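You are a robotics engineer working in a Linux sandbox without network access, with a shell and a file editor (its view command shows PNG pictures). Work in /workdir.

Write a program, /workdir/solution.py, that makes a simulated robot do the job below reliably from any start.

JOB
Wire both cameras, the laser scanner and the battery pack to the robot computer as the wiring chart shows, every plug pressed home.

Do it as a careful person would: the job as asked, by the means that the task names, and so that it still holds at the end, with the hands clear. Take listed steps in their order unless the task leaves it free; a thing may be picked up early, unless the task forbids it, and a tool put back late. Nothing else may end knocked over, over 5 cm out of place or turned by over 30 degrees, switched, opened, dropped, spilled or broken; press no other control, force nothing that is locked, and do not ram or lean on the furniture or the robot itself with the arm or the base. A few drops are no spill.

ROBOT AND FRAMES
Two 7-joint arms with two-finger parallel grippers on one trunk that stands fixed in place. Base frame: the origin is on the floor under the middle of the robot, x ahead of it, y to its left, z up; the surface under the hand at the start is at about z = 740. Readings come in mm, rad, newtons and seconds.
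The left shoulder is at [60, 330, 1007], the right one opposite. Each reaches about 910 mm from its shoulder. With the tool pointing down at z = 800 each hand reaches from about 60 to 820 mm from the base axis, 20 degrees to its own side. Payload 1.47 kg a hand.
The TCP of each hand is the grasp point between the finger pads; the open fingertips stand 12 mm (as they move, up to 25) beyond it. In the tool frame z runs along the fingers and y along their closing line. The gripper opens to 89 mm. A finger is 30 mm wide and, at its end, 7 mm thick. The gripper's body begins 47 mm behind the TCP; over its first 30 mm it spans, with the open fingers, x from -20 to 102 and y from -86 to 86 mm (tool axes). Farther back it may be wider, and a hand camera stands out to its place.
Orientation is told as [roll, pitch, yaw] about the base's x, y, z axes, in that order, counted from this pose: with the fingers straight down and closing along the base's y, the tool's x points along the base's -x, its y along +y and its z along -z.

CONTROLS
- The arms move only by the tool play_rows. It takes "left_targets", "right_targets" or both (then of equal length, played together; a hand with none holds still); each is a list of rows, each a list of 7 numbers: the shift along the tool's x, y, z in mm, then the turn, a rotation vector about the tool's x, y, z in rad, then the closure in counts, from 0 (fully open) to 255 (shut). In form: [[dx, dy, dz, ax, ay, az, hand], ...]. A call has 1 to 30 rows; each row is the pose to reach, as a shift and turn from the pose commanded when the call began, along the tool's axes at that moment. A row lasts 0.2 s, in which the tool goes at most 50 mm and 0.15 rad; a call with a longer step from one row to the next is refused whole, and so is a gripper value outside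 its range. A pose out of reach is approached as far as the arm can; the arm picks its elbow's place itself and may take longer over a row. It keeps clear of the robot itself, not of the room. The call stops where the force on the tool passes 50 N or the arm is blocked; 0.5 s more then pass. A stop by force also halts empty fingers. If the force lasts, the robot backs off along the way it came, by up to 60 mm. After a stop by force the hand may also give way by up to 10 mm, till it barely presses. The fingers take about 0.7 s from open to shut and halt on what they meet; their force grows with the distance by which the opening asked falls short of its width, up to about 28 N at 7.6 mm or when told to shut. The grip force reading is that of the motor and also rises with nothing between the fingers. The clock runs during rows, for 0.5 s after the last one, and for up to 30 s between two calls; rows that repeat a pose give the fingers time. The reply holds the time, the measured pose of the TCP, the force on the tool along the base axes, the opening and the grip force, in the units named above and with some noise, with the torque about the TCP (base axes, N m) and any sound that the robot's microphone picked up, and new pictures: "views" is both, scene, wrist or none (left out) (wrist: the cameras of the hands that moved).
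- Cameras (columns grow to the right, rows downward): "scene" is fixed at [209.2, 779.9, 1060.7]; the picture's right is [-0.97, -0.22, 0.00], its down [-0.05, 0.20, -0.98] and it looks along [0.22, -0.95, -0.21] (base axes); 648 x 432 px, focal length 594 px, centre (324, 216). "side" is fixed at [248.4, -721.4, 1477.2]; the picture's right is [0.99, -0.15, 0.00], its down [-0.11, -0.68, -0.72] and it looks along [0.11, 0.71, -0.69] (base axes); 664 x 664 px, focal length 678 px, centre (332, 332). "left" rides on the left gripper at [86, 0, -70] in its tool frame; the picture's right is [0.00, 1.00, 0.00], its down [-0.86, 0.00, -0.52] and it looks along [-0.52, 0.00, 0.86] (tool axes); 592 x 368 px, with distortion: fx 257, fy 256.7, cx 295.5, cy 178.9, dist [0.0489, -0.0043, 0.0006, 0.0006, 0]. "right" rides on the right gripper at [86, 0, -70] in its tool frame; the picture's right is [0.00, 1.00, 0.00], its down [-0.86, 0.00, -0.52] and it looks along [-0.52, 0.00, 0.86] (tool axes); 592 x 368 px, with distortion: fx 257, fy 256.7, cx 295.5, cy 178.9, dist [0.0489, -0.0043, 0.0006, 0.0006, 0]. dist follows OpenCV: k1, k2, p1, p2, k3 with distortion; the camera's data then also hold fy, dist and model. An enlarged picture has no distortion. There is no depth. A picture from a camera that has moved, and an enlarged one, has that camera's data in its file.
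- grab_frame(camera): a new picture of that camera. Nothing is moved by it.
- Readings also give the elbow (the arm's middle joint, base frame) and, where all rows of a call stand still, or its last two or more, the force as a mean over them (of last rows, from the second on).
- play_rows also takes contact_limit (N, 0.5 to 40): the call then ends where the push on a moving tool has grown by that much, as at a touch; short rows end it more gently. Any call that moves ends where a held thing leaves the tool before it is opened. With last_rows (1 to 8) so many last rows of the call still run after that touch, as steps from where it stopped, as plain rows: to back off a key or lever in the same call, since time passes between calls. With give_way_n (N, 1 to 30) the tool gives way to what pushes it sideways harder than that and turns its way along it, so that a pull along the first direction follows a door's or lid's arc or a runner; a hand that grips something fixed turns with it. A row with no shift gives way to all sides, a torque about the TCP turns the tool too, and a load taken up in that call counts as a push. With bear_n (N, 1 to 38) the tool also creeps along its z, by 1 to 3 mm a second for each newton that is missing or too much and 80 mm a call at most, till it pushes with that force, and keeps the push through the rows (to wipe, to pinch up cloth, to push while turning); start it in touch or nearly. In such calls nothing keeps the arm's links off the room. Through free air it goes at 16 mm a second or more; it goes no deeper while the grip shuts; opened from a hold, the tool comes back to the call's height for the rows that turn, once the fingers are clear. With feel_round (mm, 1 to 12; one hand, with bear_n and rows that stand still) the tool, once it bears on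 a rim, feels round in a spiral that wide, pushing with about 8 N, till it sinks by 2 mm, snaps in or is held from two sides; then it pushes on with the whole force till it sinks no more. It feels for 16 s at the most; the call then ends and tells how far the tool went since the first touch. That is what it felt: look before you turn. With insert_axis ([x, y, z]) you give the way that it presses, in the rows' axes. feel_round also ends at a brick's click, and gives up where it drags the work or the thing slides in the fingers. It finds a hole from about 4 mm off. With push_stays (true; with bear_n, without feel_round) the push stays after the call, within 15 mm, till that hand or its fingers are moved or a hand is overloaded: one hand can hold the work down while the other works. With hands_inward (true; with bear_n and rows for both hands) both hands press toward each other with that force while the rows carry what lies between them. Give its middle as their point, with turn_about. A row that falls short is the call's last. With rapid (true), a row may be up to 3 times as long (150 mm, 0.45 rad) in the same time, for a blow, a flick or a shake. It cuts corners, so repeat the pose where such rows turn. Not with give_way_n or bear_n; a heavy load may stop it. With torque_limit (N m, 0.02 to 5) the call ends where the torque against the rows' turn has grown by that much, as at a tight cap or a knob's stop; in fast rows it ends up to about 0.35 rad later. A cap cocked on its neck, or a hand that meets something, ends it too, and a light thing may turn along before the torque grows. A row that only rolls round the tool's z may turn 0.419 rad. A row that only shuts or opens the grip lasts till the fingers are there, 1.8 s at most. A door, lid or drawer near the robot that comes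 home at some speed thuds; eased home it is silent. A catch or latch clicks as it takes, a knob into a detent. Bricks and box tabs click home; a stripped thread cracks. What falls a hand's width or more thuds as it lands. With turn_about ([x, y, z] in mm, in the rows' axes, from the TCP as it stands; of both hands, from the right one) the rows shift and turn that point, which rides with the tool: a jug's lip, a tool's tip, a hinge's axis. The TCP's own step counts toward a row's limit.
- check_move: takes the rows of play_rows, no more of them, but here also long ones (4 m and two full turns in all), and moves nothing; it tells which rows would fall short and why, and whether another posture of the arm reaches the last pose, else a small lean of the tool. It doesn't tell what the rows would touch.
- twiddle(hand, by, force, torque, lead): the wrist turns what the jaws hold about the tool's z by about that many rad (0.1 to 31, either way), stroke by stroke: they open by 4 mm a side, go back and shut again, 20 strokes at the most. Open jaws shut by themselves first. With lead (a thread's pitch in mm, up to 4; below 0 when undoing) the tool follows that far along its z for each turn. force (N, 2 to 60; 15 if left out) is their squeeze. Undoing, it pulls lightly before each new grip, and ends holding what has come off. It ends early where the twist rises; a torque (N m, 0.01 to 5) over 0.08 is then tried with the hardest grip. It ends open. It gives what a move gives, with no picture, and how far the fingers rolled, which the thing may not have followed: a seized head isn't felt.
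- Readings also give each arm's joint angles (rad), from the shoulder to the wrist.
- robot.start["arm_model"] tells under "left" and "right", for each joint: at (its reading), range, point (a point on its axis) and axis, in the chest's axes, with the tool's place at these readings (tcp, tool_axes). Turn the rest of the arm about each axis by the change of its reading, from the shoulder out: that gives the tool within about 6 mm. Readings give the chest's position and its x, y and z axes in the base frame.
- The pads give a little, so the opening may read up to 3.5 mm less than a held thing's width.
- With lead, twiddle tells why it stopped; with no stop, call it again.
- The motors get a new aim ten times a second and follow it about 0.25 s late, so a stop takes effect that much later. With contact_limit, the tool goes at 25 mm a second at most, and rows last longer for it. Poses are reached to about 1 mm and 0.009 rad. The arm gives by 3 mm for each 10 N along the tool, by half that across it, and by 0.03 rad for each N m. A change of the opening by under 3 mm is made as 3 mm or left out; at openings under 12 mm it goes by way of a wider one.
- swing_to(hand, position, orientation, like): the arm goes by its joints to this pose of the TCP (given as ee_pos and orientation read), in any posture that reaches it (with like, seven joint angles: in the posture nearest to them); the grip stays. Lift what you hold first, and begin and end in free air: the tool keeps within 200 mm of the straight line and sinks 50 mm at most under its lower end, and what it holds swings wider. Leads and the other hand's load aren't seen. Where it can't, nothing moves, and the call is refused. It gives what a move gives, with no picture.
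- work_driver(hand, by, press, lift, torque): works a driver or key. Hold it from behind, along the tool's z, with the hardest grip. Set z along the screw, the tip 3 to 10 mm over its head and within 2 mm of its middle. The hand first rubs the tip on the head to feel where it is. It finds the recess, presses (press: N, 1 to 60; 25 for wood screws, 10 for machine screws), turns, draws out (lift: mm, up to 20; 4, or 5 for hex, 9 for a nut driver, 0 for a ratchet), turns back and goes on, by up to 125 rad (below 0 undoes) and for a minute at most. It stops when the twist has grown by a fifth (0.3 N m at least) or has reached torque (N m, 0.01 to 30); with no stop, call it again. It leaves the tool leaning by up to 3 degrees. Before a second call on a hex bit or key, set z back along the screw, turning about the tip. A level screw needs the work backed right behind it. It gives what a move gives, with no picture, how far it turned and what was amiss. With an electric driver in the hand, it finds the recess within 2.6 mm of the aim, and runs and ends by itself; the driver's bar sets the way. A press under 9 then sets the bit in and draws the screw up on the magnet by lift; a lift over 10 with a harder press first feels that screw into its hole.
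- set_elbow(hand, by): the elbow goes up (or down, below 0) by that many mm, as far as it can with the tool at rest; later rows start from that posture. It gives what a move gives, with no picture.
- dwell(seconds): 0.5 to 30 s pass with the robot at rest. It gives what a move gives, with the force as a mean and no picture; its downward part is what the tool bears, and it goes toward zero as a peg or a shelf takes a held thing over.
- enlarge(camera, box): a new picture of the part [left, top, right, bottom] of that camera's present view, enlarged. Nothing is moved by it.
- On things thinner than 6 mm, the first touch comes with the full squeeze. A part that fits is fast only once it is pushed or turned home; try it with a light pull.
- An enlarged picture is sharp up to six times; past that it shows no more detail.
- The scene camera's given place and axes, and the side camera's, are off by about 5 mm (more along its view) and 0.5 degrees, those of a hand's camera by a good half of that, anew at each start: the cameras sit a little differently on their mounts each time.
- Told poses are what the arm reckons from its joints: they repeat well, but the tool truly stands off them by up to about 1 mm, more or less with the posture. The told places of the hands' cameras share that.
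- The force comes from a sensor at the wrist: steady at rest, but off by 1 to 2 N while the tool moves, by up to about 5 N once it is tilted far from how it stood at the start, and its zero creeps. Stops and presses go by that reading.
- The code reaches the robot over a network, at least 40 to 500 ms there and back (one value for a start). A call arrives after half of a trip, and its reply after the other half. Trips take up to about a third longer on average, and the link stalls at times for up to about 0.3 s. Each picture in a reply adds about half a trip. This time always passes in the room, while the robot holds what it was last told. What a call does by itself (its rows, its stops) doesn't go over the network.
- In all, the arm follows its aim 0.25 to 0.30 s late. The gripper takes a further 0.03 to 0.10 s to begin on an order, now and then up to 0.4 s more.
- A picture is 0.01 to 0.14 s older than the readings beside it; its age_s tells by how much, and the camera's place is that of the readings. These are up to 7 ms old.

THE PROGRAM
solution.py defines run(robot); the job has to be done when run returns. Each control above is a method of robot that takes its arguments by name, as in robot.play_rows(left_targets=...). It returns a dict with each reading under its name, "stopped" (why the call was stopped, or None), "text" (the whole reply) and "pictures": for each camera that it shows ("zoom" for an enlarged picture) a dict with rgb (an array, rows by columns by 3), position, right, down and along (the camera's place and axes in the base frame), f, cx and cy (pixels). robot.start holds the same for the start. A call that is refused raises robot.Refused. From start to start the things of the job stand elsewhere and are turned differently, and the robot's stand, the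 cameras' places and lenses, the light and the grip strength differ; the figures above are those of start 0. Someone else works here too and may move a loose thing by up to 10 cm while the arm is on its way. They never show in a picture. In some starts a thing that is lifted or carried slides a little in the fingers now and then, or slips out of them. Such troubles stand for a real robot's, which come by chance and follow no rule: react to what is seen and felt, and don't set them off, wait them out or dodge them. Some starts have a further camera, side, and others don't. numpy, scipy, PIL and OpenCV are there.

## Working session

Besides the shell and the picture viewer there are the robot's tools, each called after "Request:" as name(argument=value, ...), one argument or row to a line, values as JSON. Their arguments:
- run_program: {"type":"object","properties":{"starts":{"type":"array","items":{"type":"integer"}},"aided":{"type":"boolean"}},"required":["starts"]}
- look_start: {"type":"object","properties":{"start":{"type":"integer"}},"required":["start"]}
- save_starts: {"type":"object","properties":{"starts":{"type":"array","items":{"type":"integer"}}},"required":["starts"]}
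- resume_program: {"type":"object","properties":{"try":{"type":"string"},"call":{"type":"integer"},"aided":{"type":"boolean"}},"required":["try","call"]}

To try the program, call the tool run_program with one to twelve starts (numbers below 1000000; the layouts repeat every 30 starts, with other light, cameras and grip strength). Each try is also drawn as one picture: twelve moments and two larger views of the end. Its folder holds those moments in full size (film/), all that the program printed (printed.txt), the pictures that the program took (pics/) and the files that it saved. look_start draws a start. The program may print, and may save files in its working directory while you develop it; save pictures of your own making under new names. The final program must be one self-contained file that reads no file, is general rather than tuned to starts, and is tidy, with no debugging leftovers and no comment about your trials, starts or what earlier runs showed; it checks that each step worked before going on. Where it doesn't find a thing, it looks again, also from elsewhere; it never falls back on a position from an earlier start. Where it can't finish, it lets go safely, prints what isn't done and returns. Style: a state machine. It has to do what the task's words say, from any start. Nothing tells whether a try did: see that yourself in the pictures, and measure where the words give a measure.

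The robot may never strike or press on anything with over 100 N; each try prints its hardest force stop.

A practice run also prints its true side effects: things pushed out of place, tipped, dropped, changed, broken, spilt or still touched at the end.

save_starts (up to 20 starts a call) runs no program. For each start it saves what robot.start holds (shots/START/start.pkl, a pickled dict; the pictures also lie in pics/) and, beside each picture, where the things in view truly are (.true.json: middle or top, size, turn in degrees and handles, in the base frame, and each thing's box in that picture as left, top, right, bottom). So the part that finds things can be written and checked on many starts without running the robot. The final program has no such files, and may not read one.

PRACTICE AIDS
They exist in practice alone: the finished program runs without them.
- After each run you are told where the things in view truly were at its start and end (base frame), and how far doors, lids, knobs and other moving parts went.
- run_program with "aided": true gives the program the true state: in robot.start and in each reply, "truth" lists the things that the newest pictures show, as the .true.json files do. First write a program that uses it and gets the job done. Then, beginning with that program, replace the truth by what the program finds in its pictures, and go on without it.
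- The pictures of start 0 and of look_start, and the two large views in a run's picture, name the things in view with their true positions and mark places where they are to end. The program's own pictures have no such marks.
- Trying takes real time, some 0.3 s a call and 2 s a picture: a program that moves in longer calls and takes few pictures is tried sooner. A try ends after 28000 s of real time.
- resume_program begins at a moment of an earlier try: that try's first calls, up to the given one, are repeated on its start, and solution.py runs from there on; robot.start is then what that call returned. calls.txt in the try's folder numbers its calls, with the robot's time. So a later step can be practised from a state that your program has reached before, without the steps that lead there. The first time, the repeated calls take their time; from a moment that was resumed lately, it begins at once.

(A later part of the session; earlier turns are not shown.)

```bash
cd /workdir && cat src/c_arm.py src/d_hand.py src/e_rig.py
```

```text
# ---------------------------------------------------------------- arms

WORST_STRAIN = 20.0


def short(value, wanted, span):
    """A cost for falling short of what is wanted."""
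    return (np.clip(wanted - value, 0, None) / span) ** 2


def cross_matrix(a):
    return np.array([[0, -a[2], a[1]], [a[2], 0, -a[0]], [-a[1], a[0], 0]])


class Arm:
    """Kinematics of one arm, for many postures (rows of q) at once."""

    def __init__(self, start, hand):
        model = start["arm_model"][hand]
        chest = Pose(start["chest position"], np.array(start["chest axes"]).T)
        self.side = SIDE[hand]
        self.zero = np.array(model["at"])
        self.low, self.high = np.array(model["range"]).T
        self.points = chest.apply(model["point"])
        self.axes = unit(np.array(model["axis"]) @ chest.R.T)
        self.tool = chest * Pose(model["tcp"], np.array(model["tool_axes"]).T)
        self.cross = [cross_matrix(a) for a in self.axes]
        rng = np.random.default_rng(0)
        self.seeds = rng.uniform([-0.4, 0.1, -0.9, 1.4, -2.0, -1.1, -2.9],
                                 [1.6, 0.9, 0.9, 2.6, 2.0, 1.7, 2.9], (40, 7))

    def forward(self, q):
        """Tool places, tool orientations, joint points and joint axes."""
        R, shift = np.tile(np.eye(3), (len(q), 1, 1)), np.zeros((len(q), 3))
        points, axes = [], []
        for i, K in enumerate(self.cross):
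            points.append(R @ self.points[i] + shift)
            axes.append(R @ self.axes[i])
            angle = (q[:, i] - self.zero[i])[:, None, None]
            R = R @ (np.eye(3) + np.sin(angle) * K + (1 - np.cos(angle)) * (K @ K))
            shift = points[-1] - R @ self.points[i]
        return R @ self.tool.p + shift, R @ self.tool.R, np.stack(points, 1), np.stack(axes, 1)

    @staticmethod
    def jacobian(p, points, axes):
        return np.concatenate([np.cross(axes, p[:, None] - points) / 300, axes], 2).transpose(0, 2, 1)

    def solve(self, p, R, seeds, rounds=24, shy=0.7):
        """Postures near the seeds that reach the poses, and which of them do.

        With shy at 0 the joints move as little as they can, as they do in play_rows.
        """
        q = np.array(seeds, float)
        for k in range(rounds + 1):
            at, now, points, axes = self.forward(q)
            error = np.concatenate([(p - at) / 300, turn_vector(R @ now.transpose(0, 2, 1))], 1)
            if k == rounds:
                return q, np.linalg.norm(error, axis=1) < 0.005
            J = self.jacobian(at, points, axes)
            spare = np.clip(self.low + 0.3 - q, 0, None) - np.clip(q - self.high + 0.3, 0, None)
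            spare *= shy * (k < rounds - 4)
            rest = error - np.einsum("nij,nj->ni", J, spare)
            gain = np.linalg.solve(J @ J.transpose(0, 2, 1) + 1e-3 * np.eye(6), rest[..., None])
            step = spare + (J.transpose(0, 2, 1) @ gain)[..., 0]
            step *= np.minimum(1, 0.5 / (np.abs(step).max(1, keepdims=True) + 1e-9))
            q = np.clip(q + step, self.low, self.high)

    def balls(self, q):
        """Balls that cover the arm: centres (posture, ball, 3) and radii."""
        p, R, points, _ = self.forward(q)
        shoulder, elbow, wrist, flange = (points[:, i] for i in (1, 3, 5, 6))
        head = flange - 90 * R[:, :, 2]
        chain = [(shoulder + s * (elbow - shoulder), 75) for s in (0, 0.33, 0.66, 1)]
        chain += [(elbow + s * (wrist - elbow), 70) for s in (0.25, 0.5, 0.75, 1)]
        chain += [(head, 55), (flange, 50), (p - 85 * R[:, :, 2], 60), (p - 15 * R[:, :, 2], 45),
                  (p + R @ HAND_CAMERA.p, 28)]
        return np.stack([c for c, _ in chain], 1), np.array([r for _, r in chain], float)

    def strain(self, q, ground, others, nimble=True):
        """How awkward each posture is; from about 10 on it is not to be used."""
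        p, _, points, axes = self.forward(q)
        centres, radii = self.balls(q)
        margin = np.minimum(q - self.low, self.high - q)
        cost = short(margin, 0.3, 0.085).sum(1)
        elbow = points[:, 3]
        cost += short(elbow[:, 2], 1190, 45) + short(self.side * elbow[:, 1], 170, 65)
        cost += short(-q[:, 3], -2.65, 0.09) + short(q[:, 3], 1.0, 0.22) + short(q[:, 5], -0.9, 0.15)
        if nimble:
            cost += short(np.linalg.svd(self.jacobian(p, points, axes), compute_uv=False)[:, -1], 0.28, 0.075)
        trunk = np.linalg.norm(centres[:, 6:, :2] - self.points[0, :2], axis=2) - radii[6:] - 60
        trunk = np.hypot(np.maximum(trunk, 0), np.clip(centres[:, 6:, 2] - self.points[0, 2] - 70, 0, None))
        cost += short(trunk.min(1), 40, 10)
        forearm = np.linalg.norm(centres[:, 5:8] - centres[:, -1:], axis=2).min(1) - 95
        cost += short(forearm, 30, 10)
        apart = np.linalg.norm(centres[:, :, None] - others[0], axis=3) - radii[:, None] - others[1]
        cost += short(apart.min((1, 2)), 60, 17)
        undersides = centres[:, 4:10, None] + radii[4:10, None, None] * np.array([[0, 0, -1], [0.8, 0, -0.6]])
        return cost + short(ground.headroom(undersides).min((1, 2)), 30, 7)

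    def postures(self, R, paths, ground, others, near):
        """Postures from which rows can lead the tool along a path.

        Each path is a row of places, passed with its orientation in R.  Returns, for
        every posture found, the number of its path, the joints at the path's first and
        last place, and the worst strain on the way.
        """
        seeds = np.vstack([near, self.seeds])
        which = np.repeat(np.arange(len(paths)), len(seeds))
        first, reached = self.solve(paths[which, 0], R[which], np.tile(seeds, (len(paths), 1)))
        cost = np.where(reached, self.strain(first, ground, others), np.inf)
        last = first
        for leg in range(1, paths.shape[1]):
            for share in (0.25, 0.5, 0.75, 1):
                which, first, last, cost = (v[cost < WORST_STRAIN] for v in (which, first, last, cost))
                if not len(which):
                    break
                place = (1 - share) * paths[which, leg - 1] + share * paths[which, leg]
                last, reached = self.solve(place, R[which], last, 2, 0)
                cost = np.where(reached, np.maximum(cost, self.strain(last, ground, others)), np.inf)
        return [v[cost < WORST_STRAIN] for v in (which, first, last, cost)]

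    def swings(self, start, goal):
        """Rows of postures to swing through: with the joints turning evenly, and near the straight line."""
        shares = np.linspace(0, 1, int(np.abs(goal - start).max() / 0.8) + 2)[:, None]
        even = start + shares * (goal - start)
        if len(even) == 2:
            return [even]
        p, R, _, _ = self.forward(even)
        straight = self.solve((p[0] + shares * (p[-1] - p[0]))[1:-1], R[1:-1], even[1:-1], 12)[0]
        return [even, np.vstack([start, straight, goal])]


# ---------------------------------------------------------------- the hand

HAND_CAMERA = Pose([86, 0, -70], turn([0, -0.543, 0]) @ turn([0, 0, np.pi / 2]))
FINGER_WIDTH, FINGER_END = 30.0, 24.6
SHOW_GAP = 36.0
SHOWN_CORNERS = np.array([[15, 25.05, 23.2], [15, -25.05, 23.2]])  # of the fingers, at that opening


def looking(place, target, down):
    """The tool's pose that puts its camera at a place, aimed at a target."""
    along = unit(np.asarray(target, float) - place)
    right = unit(np.cross(down, along))
    return Pose(place, np.stack([right, np.cross(along, right), along], 1)) * HAND_CAMERA.inverse()


def box_skin(low, high, step):
    """Points on the faces of a box."""
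    sides = [np.linspace(a, b, int(np.ceil((b - a) / step)) + 1) for a, b in zip(low, high)]
    points = np.stack(np.meshgrid(*sides), -1).reshape(-1, 3)
    return points[((points == low) | (points == high)).any(1)]


def finger_boxes(gap):
    """The corners of the two fingers' ends."""
    return [np.array(list(itertools.product((-15, 15), (side * gap / 2, side * (gap / 2 + 7)), (-12, FINGER_END))))
            for side in (1, -1)]


@functools.cache
def hand_skin(gap):
    """Points on the hand with its fingers so far open, and the room that each is to be left."""
    inner = gap / 2
    finger = [box_skin((-15, max(inner - 4, 0), -12), (15, inner + 7, FINGER_END), 5),
              box_skin((-10, inner + 7, -22), (10, inner + 16, 13), 7)]
    finger += [box_skin((-9, inner + y, z - 14), (9, inner + y + 10, z), 9)
               for y, z in ((12, -20), (22, -28), (32, -35), (42, -42))]
    fingers = np.vstack(finger + [part * [1, -1, 1] for part in finger])
    rest = np.vstack([box_skin((-33, -50, -170), (33, 50, -50), 14), box_skin((-60, -22, -124), (-37, 22, -87), 12),
                      box_skin((76, -14, -104), (112, 14, -70), 12)])
    return np.vstack([fingers, rest]), np.concatenate([np.zeros(len(fingers)), np.full(len(rest), 6.0)])


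# ---------------------------------------------------------------- the rig

BENCH = 740.0
WORK_MIDDLE = np.array([550.0, 0.0, 0.0])

# Half sizes (x, y) of the holes and how round their corners are.
HOLES = {"usb": (2.85, 6.6, 0.0), "net": (4.6, 6.35, 0.0), "barrel": (3.15, 3.15, 3.15)}
RIM = 0.8

# Each socket: its place from the middle of the computer's row of ports, its
# kind, and how light the top round it is (0 is the hole, 1 the rim).
SOCKETS = {
    "LEFT": ((14, 205, 788), "usb", 2.0),
    "LASER": ((-14, 128, 778), "net", 0.3),
    "CAM A": ((0, 54, 788), "usb", 0.1),
    "CAM B": ((0, 18, 788), "usb", 0.1),
    "NET": ((0, -18, 788), "net", 0.1),
    "12 V": ((0, -54, 788), "barrel", 0.1),
    "BATT": ((-10, -128, 782), "barrel", 0.4),
    "RIGHT": ((14, -205, 788), "usb", 2.0),
}


def socket_scores(view, name, place, reach, step):
    """How much the picture looks like that socket at each level offset from a place."""
    _, kind, top = SOCKETS[name]
    half_x, half_y, corner = HOLES[kind]
    xs, ys = (step * np.arange(-n, n + 1) for n in (int((half_x + 3) / step), int((half_y + 3) / step)))
    beyond = np.abs(level_grid(xs, ys, 0)[..., :2]) - [half_x - corner, half_y - corner]
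    outside = np.linalg.norm(np.maximum(beyond, 0), axis=2) + np.minimum(beyond.max(2), 0) - corner
    pattern = np.clip(outside / step + 0.5, 0, 1) + (top - 1) * np.clip((outside - RIM) / step + 0.5, 0, 1)
    to_mm = np.linalg.inv(view.project(place + np.eye(3)[:2]) - view.project(place))
    blur = np.minimum(np.hypot(1.1 * np.linalg.norm(to_mm, axis=0), 0.15), 3.0) / step
    pattern = cv2.GaussianBlur(pattern.astype(np.float32), (0, 0), sigmaX=blur[1], sigmaY=blur[0])

    n = int(reach / step)
    xs, ys = (step * np.arange(-n - len(v) // 2, n + len(v) // 2 + 1) for v in (xs, ys))
    pixels = view.project(level_grid(place[0] + xs, place[1] + ys, place[2]))
    patch = sample(view.rgb.mean(2).astype(np.float32), pixels)
    patch += np.random.default_rng(0).normal(0, 0.7, patch.shape).astype(np.float32)
    scores = cv2.matchTemplate(patch, pattern, cv2.TM_CCOEFF_NORMED)
    unseen = cv2.matchTemplate(np.float32(~view.shows(pixels)), np.ones_like(pattern), cv2.TM_CCORR)
    return np.where(unseen < 0.5, scores, 0)


def peak(scores):
    """The best offset from the middle of a score map, in its steps, and the score."""
    i, j = np.unravel_index(scores.argmax(), scores.shape)
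    at = np.array([i, j], float)
    if not (0 < i < scores.shape[0] - 1 and 0 < j < scores.shape[1] - 1):
        return at * 0, 0.0
    for axis, (a, b, c) in enumerate((scores[i - 1:i + 2, j], scores[i, j - 1:j + 2])):
        at[axis] += 0.5 * (a - c) / min(a - 2 * b + c, -1e-9)
    return at - (np.array(scores.shape) - 1) / 2, float(scores[i, j])


def spot_socket(view, name, place, reach):
    """The pixel of a socket that is expected near a place, or None."""
    if not view.shows(view.project(place), 5) or view.scale(place) < 0:
        return None
    step = float(np.clip(0.8 / view.scale(place), 0.15, 0.4))
    offset, score = peak(socket_scores(view, name, place, reach, step))
    return view.project(place + [*(offset * step), 0]) if score > 0.72 else None


def spot_fingertip(view, tool, corner):
    """The pixel of a finger's outer corner, given in the tool's frame, against the bench; or None."""
    step, outward = 0.1, np.sign(corner[1])
    axes = np.array([[0, outward, 0], [0, 0, 1]])
    offsets = level_grid(*2 * [step * np.arange(-110, 111)], 0)[..., :2]
    rgb = sample(view.rgb.astype(np.float32), view.project(tool.apply(corner + offsets @ axes)))
    dark, bright = np.percentile(rgb.max(2), [3, 80])
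    light = np.maximum(rgb.max(2), 3 * np.ptp(rgb, axis=2))
    patch = np.clip((light - dark) / (bright - dark + 1), 0.35, 0.7).astype(np.float32)
    patch += np.random.default_rng(0).normal(0, 0.01, patch.shape).astype(np.float32)
    pattern = np.clip(offsets[80:-80, 80:-80].max(2) / 0.3 + 0.5, 0, 1).astype(np.float32)
    offset, score = peak(cv2.matchTemplate(patch, pattern, cv2.TM_CCOEFF_NORMED))
    return view.project(tool.apply(corner + step * offset @ axes)) if score > 0.85 else None


def find_rig(views):
    """The rig's origin, from the pattern of all its sockets; None if that is not plain."""
    step, total = 0.7, 0
    for view in views:
        scores = 0
        for name, (place, _, _) in SOCKETS.items():
            likeness = np.maximum(socket_scores(view, name, WORK_MIDDLE + place, 230, step), 0)
            scores += cv2.dilate(likeness ** 3, np.ones((5, 5)))
        total += cv2.dilate(scores, np.ones((21, 21)))
    offset, score = peak(cv2.GaussianBlur(total, (0, 0), 5))
    return WORK_MIDDLE + [*(offset * step), 0] if score > 4.5 else None


class Rig:
    """Where the rig stands and how the hand cameras sit, from all sockets and fingertips seen so far."""

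    def __init__(self, origin):
        self.first = origin
        self.values = np.zeros(15)
        self.sightings = []

    @property
    def origin(self):
        return self.first + self.values[:3]

    def socket(self, name):
        return self.origin + SOCKETS[name][0]

    def mount_error(self, hand):
        values = self.values[3:].reshape(2, 6)[HANDS.index(hand)]
        return Pose(values[:3], turn(values[3:]))

    def learn_sockets(self, picture, hand, names, reach):
        """Take in those of the named sockets that the picture shows.

        Returns for each the place on its line of sight that is nearest to where it should be.
        """
        told, view = View(picture), View(picture, self.mount_error(hand))
        pixels = {name: spot_socket(view, name, self.socket(name), reach) for name in names}
        pixels = {name: pixel for name, pixel in pixels.items() if pixel is not None}
        for name, pixel in pixels.items():
            doubt = np.hypot(0.25 / view.scale(self.socket(name)), 0.4)
            self.add(hand, told, pixel, self.first + SOCKETS[name][0], told.camera.R, doubt)
        self.adjust()
        view = View(picture, self.mount_error(hand))
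        rays = {name: view.rays(pixel) for name, pixel in pixels.items()}
        return {name: view.camera.p + ray * ((self.socket(name) - view.camera.p) @ ray) for name, ray in rays.items()}

    def learn_fingers(self, picture, hand, tool, corners):
        """Take in the fingers' corners, given in the tool's frame; returns whether the picture shows them."""
        told, view = View(picture), View(picture, self.mount_error(hand))
        pixels = [spot_fingertip(view, tool, corner) for corner in corners]
        if any(pixel is None for pixel in pixels):
            return False
        for corner, pixel in zip(corners, pixels):
            self.add(hand, told, pixel, tool.apply(corner), np.zeros((3, 3)), 0.1)
        self.adjust()
        return True

    def add(self, hand, told, pixel, place, moves_with_rig, doubt):
        ray = told.rays(pixel) @ told.camera.R
        self.sightings.append((HANDS.index(hand), told.camera.inverse().apply(place), moves_with_rig, ray, doubt))

    def adjust(self):
        if not self.sightings:
            return
        hands, places, axes, rays, doubts = (np.array(v) for v in zip(*self.sightings))
        spread = np.array([30, 30, 1.0] + 2 * [1.6, 1.6, 3.5, 0.004, 0.004, 0.004])

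        def misses(values):
            mounts = values[3:].reshape(2, 6)[hands]
            seen = Rotation.from_rotvec(-mounts[:, 3:]).apply(places + values[:3] @ axes - mounts[:, :3])
            miss = np.cross(seen, rays) / doubts[:, None]
            miss /= (1 + axes.any((1, 2))[:, None] * (miss ** 2).sum(1, keepdims=True) / 6) ** 0.4
            return np.concatenate([miss.ravel(), values / spread])

        self.values = least_squares(misses, self.values, x_scale=spread, max_nfev=60).x
```

```bash
cd /workdir && cat src/f_plug.py
```

```text
# ---------------------------------------------------------------- plugs in pictures
# A plug's frame: x toward its tip, y across its width, z through its thickness.

def rounded_box(middle, half, radius):
    """Points whose hull is a box with rounded edges."""
    steps = np.array(np.meshgrid(*3 * [[-1, -0.45, 0, 0.45, 1]])).reshape(3, -1).T
    ways = unit(steps[np.abs(steps).max(1) == 1])
    corners = np.array(np.meshgrid(*3 * [[-1, 1]])).reshape(3, -1).T
    return np.vstack([middle + c * (np.array(half) - radius) + radius * ways[(ways * c >= 0).all(1)]
                      for c in corners])


def cone(x0, r0, x1, r1):
    angles = np.linspace(0, 2 * np.pi, 16, endpoint=False)
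    return np.array([[x, r * np.cos(a), r * np.sin(a)] for x, r in ((x0, r0), (x1, r1)) for a in angles])


class Lead:
    """One lead: its colour, the shape of its two plugs and the sockets that it joins."""

    def __init__(self, name, port, device, length, hue, tint, body, rounding, tip):
        self.name, self.port, self.device, self.length = name, port, device, length
        self.hue, self.tint = hue, np.array(tint, np.float32)
        self.half = np.array(body) / 2
        self.rounding = rounding
        self.keyless = SOCKETS[port][1] == "barrel"
        self.depth = tip[0]
        self.nose = np.array([self.half[0] + self.depth, 0, 0])
        self.body = rounded_box(np.zeros(3), self.half, rounding)
        self.tip = rounded_box(self.nose - [self.depth / 2, 0, 0], np.array(tip) / 2, 0.5)
        self.boot = cone(-self.half[0], 3.85, -self.half[0] - 10, 2.7)
        self.stub = cone(-self.half[0] - 9, 2.3, -self.half[0] - 18, 2.3)

    def layers(self, view):
        """The picture's mask of this colour, and how strongly each pixel is tinted with it."""
        if self.name not in view.colours:
            rgb = cv2.GaussianBlur(view.rgb.astype(np.float32), (0, 0), 0.7)
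            hue, saturation, value = cv2.split(cv2.cvtColor(rgb, cv2.COLOR_RGB2HSV))
            mask = np.abs((hue - self.hue[0] + 180) % 360 - 180) < self.hue[1]
            mask &= (saturation > 0.36) & (saturation * value > 9)
            view.colours[self.name] = mask.astype(np.float32), (rgb @ self.tint) * 200 / (value + 100)
        return view.colours[self.name]


LEADS = (
    Lead("red", "12 V", "BATT", 245, (356, 13), (1, -1, 0), (27.5, 11.6, 11.6), 3.8, (10, 5.5, 5.5)),
    Lead("green", "NET", "LASER", 285, (135, 22), (0, 1, -1), (28, 17, 12), 1.6, (13, 12, 8)),
    Lead("orange", "CAM B", "LEFT", 325, (23, 13), (1, 0, -1), (28, 17, 10), 1.6, (9, 12, 4.5)),
    Lead("purple", "CAM A", "RIGHT", 365, (264, 20), (0, -1, 1), (28, 17, 10), 1.6, (9, 12, 4.5)),
)
THICK = 4.2  # more than a cord's or a boot's radius, less than a plug's


def hull(view, points):
    """The points that make the outline of a convex part, in order, and their pixels."""
    pixels = view.project(points)
    order = cv2.convexHull(pixels.astype(np.float32), returnPoints=False)[:, 0]
    return points[order], pixels[order]


def within(polygon, pixels, margin):
    edges = np.roll(polygon, -1, 0) - polygon
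    normals = unit(edges[:, ::-1] * [1, -1] + 1e-12)
    return (((pixels[:, None] - polygon) * normals).sum(2) < margin).all(1)


def outline(view, lead, pose):
    """Points along the free outline of a plug's coloured parts, and their normals in the picture."""
    body, boot, tip, stub = (hull(view, pose.apply(part)) for part in (lead.body, lead.boot, lead.tip, lead.stub))
    from_ahead = (view.camera.p - pose.p) @ pose.R[:, 0] > lead.half[0]
    scale = view.scale(pose.p)
    points, normals = [], []
    for (corners, pixels), covers in ((body, [boot, stub] + [tip] * int(from_ahead)), (boot, [body, stub])):
        edges = np.roll(pixels, -1, 0) - pixels
        run = np.concatenate([[0], np.cumsum(np.linalg.norm(edges, axis=1))])
        stations = np.arange(0, run[-1], scale)
        k = np.searchsorted(run, stations, "right") - 1
        share = ((stations - run[k]) / (run[k + 1] - run[k]))[:, None]
        at = pixels[k] + share * edges[k]
        free = view.shows(at, 3)
        for cover in [part[1] for part in covers] + view.covers:
            free &= ~within(cover, at, 0.4 * scale)
        points.append((corners[k] + share * (np.roll(corners, -1, 0) - corners)[k])[free])
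        normals.append(unit(edges[k][:, ::-1] * [1, -1])[free])
    return np.vstack(points), np.vstack(normals)


def edge_offsets(view, lead, points, normals, reach):
    """How far outward, in mm, the colour's edge lies from each outline point; nan where none is."""
    mask, tint = lead.layers(view)
    scale = view.scale(points.mean(0))
    steps = np.arange(-int(2 * reach * scale) - 8, int(2 * reach * scale) + 9) / 2
    pixels = view.project(points)[:, None] + steps[:, None] * normals[:, None]
    inside, level = sample(mask, pixels), sample(tint, pixels)
    fall = level[:, 4:-8] - level[:, 8:-4]
    ends = (inside[:, :-12] > 0.5) & (inside[:, 12:] < 0.5)
    steps = steps[6:-6]
    crest = np.zeros(fall.shape, bool)
    crest[:, 1:-1] = (fall[:, 1:-1] >= fall[:, :-2]) & (fall[:, 1:-1] > fall[:, 2:])
    merit = np.where(ends & crest, fall / (1 + (steps / (reach * scale)) ** 2), 0)
    rows, k = np.arange(len(points)), np.clip(merit.argmax(1), 1, len(steps) - 2)
    a, b, c = fall[rows, k - 1], fall[rows, k], fall[rows, k + 1]
    found = steps[k] + 0.25 * (a - c) / np.minimum(a - 2 * b + c, -1e-6)
    return np.where(merit.max(1) > 2, found / scale, np.nan)


def even_share(weight, doubt):
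    """How much of an even offset all round the outline is to be put down to blur and shade."""
    total = weight @ weight + 1e-9
    return (1 - 1 / np.sqrt(1 + total * doubt ** 2)) / total


def fit_plug(views, lead, pose, reaches=(5, 4, 3, 2, 1.5, 1, 1), holds=None):
    """Move a plug's pose till its outline meets the colour's edges in all views.

    holds(pose) may give further misses, each in units of its own doubt.  Returns the
    pose and, for each view, the share of the outline that has an edge on it.
    """
    nudges = np.diag([0.1, 0.1, 0.1, 0.005, 0.005, 0.005])
    shares = np.zeros(len(views))
    for reach in reaches:
        slopes, misses = [np.diag([0.3, 0.3, 0.3, 4, 4, 4])], [np.zeros(6)]
        for n, view in enumerate(views):
            points, normals = outline(view, lead, pose) if view.scale(pose.p) > 0 else ([], [])
            shares[n] = 0
            if len(points) < 20:
                continue
            offsets = edge_offsets(view, lead, points, normals, reach)
            scale, found = view.scale(pose.p), np.isfinite(offsets)
            doubt = np.hypot(0.8 / scale, 0.1)
            shares[n] = np.exp(-0.5 * (offsets[found] / (doubt + 0.15)) ** 2).sum() / len(points)
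            local, normals, offsets = pose.inverse().apply(points[found]), normals[found], offsets[found]
            weight = 0.35 / doubt / np.hypot(1, offsets / max(reach / 3, doubt)) ** 1.5
            moved = np.array([view.project(pose.nudged(nudge).apply(local)) for nudge in nudges])
            slope = ((moved - view.project(points[found])) * normals).sum(2).T / scale / nudges.diagonal()
            rows = np.column_stack([slope, offsets]) * weight[:, None]
            rows -= np.outer(weight, weight @ rows) * even_share(weight, doubt)
            slopes.append(rows[:, :6])
            misses.append(rows[:, 6])
        if holds:
            miss = holds(pose)
            slopes.append(np.array([holds(pose.nudged(n)) - miss for n in nudges]).T / nudges.diagonal())
            misses.append(-miss)
        pose = pose.nudged(np.linalg.lstsq(np.vstack(slopes), np.concatenate(misses), rcond=None)[0])
    return pose, shares


def rolled(pose, angle):
    return pose.nudged(np.array([0, 0, 0, angle, 0, 0]))


def pointing(way):
    """The orientation of a plug that points that way and lies as flat as it can."""
    across = unit(np.cross(EZ, way) + [0, 1e-6, 0])
    return np.stack([way, across, np.cross(way, across)], 1)


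def lying(lead):
    """A hold for fit_plug that keeps a plug down on the bench."""
    return lambda pose: np.array([(pose.apply(lead.body)[:, 2].min() - BENCH) / 1.5, pose.R[2, 0] / 0.2])


def staying(plug, place_doubts, turn_doubts):
    """A hold for fit_plug that keeps a plug near a pose; the doubts are along and about its own axes."""
    back = plug.inverse()
    return lambda pose: np.concatenate([back.apply(pose.p) / place_doubts, turn_vector(back.R @ pose.R) / turn_doubts])


def laid_flat(lead, plug):
    """The plug's pose laid exactly on the bench, or None if it does not lie on its broad side there."""
    tipped = not lead.keyless and abs(plug.R[2, 1]) > 0.2
    if tipped or abs(plug.R[2, 0]) > 0.08 or plug.p[2] > BENCH + lead.half[2] + 1.5:
        return None
    return Pose([*plug.p[:2], BENCH + lead.half[2]], pointing(unit(plug.R[:, 0] * [1, 1, 0])))


def space_grid(low, high, step):
    return np.stack(np.meshgrid(*(np.arange(a, b + 1, step) for a, b in zip(low, high))), -1).reshape(-1, 3)


def girth_map(view, lead):
    """For each pixel: its distance from the edge of the lead's colour."""
    return cv2.distanceTransform(np.uint8(lead.layers(view)[0]), cv2.DIST_L2, 5)


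def girths(views, maps, points):
    """For each view: half the width, in mm, of the colour where the points appear."""
    return np.array([sample(m, view.project(points)) / view.scale(points) for view, m in zip(views, maps)])


def thick_spots(views, lead, origin, known):
    """Places where the lead's colour is thicker than its cord, apart from known ones."""
    maps = [girth_map(view, lead) for view in views]

    def erase(place):
        for view, girth in zip(views, maps):
            cv2.circle(girth, tuple(int(v) for v in view.project(place)), int(21 * view.scale(place)), 0, -1)

    for place in known:
        erase(place)
    spots = []
    in_space = space_grid(origin + [-340, -305, BENCH + 5], origin + [80, 330, BENCH + 110], 4)
    on_bench = space_grid(origin + [-340, -305, BENCH + 6], origin + [-45, 330, BENCH + 6], 2)
    for grid, agreed in ((in_space, np.min), (on_bench, np.max)):
        grid = grid[agreed(girths(views, maps, grid), 0) > THICK]
        for _ in range(3 if len(grid) else 0):
            thickness = agreed(girths(views, maps, grid), 0)
            if thickness.max() > THICK:
                spots.append(grid[thickness.argmax()])
                erase(spots[-1])
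    return spots


def find_plug(views, lead, near):
    """The pose of the plug that close views show near a place, or None."""
    grid = space_grid(near - 16, near + 16, 2)
    grid = grid[grid[:, 2] > BENCH + 3]
    views = [view for view in views if girths([view], [girth_map(view, lead)], grid).max() > THICK]
    if not views:
        return None
    maps = [girth_map(view, lead) for view in views]
    ways = unit(np.random.default_rng(0).normal(size=(900, 3)))
    if len(views) == 1:
        grid, ways = grid[grid[:, 2] < BENCH + 9], unit(ways * [1, 1, 0.1])
    thickness = girths(views, maps, grid).min(0) if len(grid) else np.zeros(1)
    if thickness.max() < 0.8 * THICK:
        return None
    middle = grid[thickness > 0.75 * thickness.max()].mean(0)
    stations = np.array([-30, -26, -22, -18, -12, -6, 6, 11, 21, 25])
    along = np.minimum(girths(views, maps, middle + stations[:, None, None] * ways), 2.5).sum(0)
    merits = np.where(stations < 20, 1, -1) @ along
    best, level = ways[merits.argmax()], ways[(merits - 99 * (np.abs(ways[:, 2]) > 0.15)).argmax()]
    holds = lying(lead) if len(views) == 1 else None
    found = None
    for way in (best, level, -level, -best):
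        for roll in np.radians([0] if lead.keyless else [0, 45, 90, 135]):
            pose, shares = fit_plug(views, lead, rolled(Pose(middle, pointing(way)), roll), holds=holds)
            if found is None or shares.sum() > found[1].sum():
                found = pose, shares
            if found[1].min() > 0.88:
                return found[0]
    return found[0] if found[1].max() > 0.8 or found[1].min() > 0.6 else None


def lies_under(view, lead, other, origin):
    """Whether the other lead cuts this one in two on the bench in front of the rig."""
    bench = np.zeros(view.rgb.shape[:2], np.uint8)
    corners = origin + [[x, y, BENCH] for x, y in ((-340, -285), (-45, -285), (-45, 300), (-340, 300))]
    cv2.fillConvexPoly(bench, np.int32(view.project(corners)), 1)
    _, labels, sizes, _ = cv2.connectedComponentsWithStats(np.uint8(lead.layers(view)[0]) * bench)
    cord = cv2.morphologyEx(other.layers(view)[0], cv2.MORPH_OPEN, np.ones((2, 2)))
    touched = np.unique(labels[cv2.dilate(cord, np.ones((9, 9))) > 0])
    return (sizes[touched[touched > 0], cv2.CC_STAT_AREA] > 30).sum() > 1


def fit_near(view, lead, plug):
    """Correct a plug's pose, known from afar, by one close view."""
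    flat = laid_flat(lead, plug)
    holds = staying(flat, [4, 4, 0.1], [0.01, 0.005, 0.1]) if flat else staying(plug, [1.5] * 3, [0.06, 0.03, 0.05])
    return fit_plug([view], lead, flat or plug, holds=holds)


def span(lead, R, way):
    """How wide a plug is along a way."""
    return 11.8 if lead.keyless else 2 * np.abs(way @ R) @ lead.half


def squared(lead, held):
    """A plug's pose in the tool's frame once the fingers have shut on two of its sides."""
    way = unit(held.R[:, 0] * [1, 0, 1])
    flat = np.stack([way, EY, np.cross(way, EY)], 1)
    quarters = [flat @ turn(k * np.pi / 2 * EX) for k in range(4)]
    return Pose(held.p * [1, 0, 1], min(quarters, key=lambda R: angle_between(R, held.R)))


def fit_held(view, lead, before, tool, gap):
    """The pose of a plug in the fingers, from the hand's own camera and from how it sat before."""
    closing = tool.R[:, 1]
    stays = staying(before, [2.5, 1.2, 1.2], [0.3, 0.035, 0.035])

    def holds(pose):
        return np.array([(pose.p - tool.p) @ closing / 0.4, pose.R[:, 0] @ closing / 0.02,
                         (span(lead, pose.R, closing) - gap) / 0.5, *stays(pose)])

    return fit_plug([view], lead, before, holds=holds)
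```

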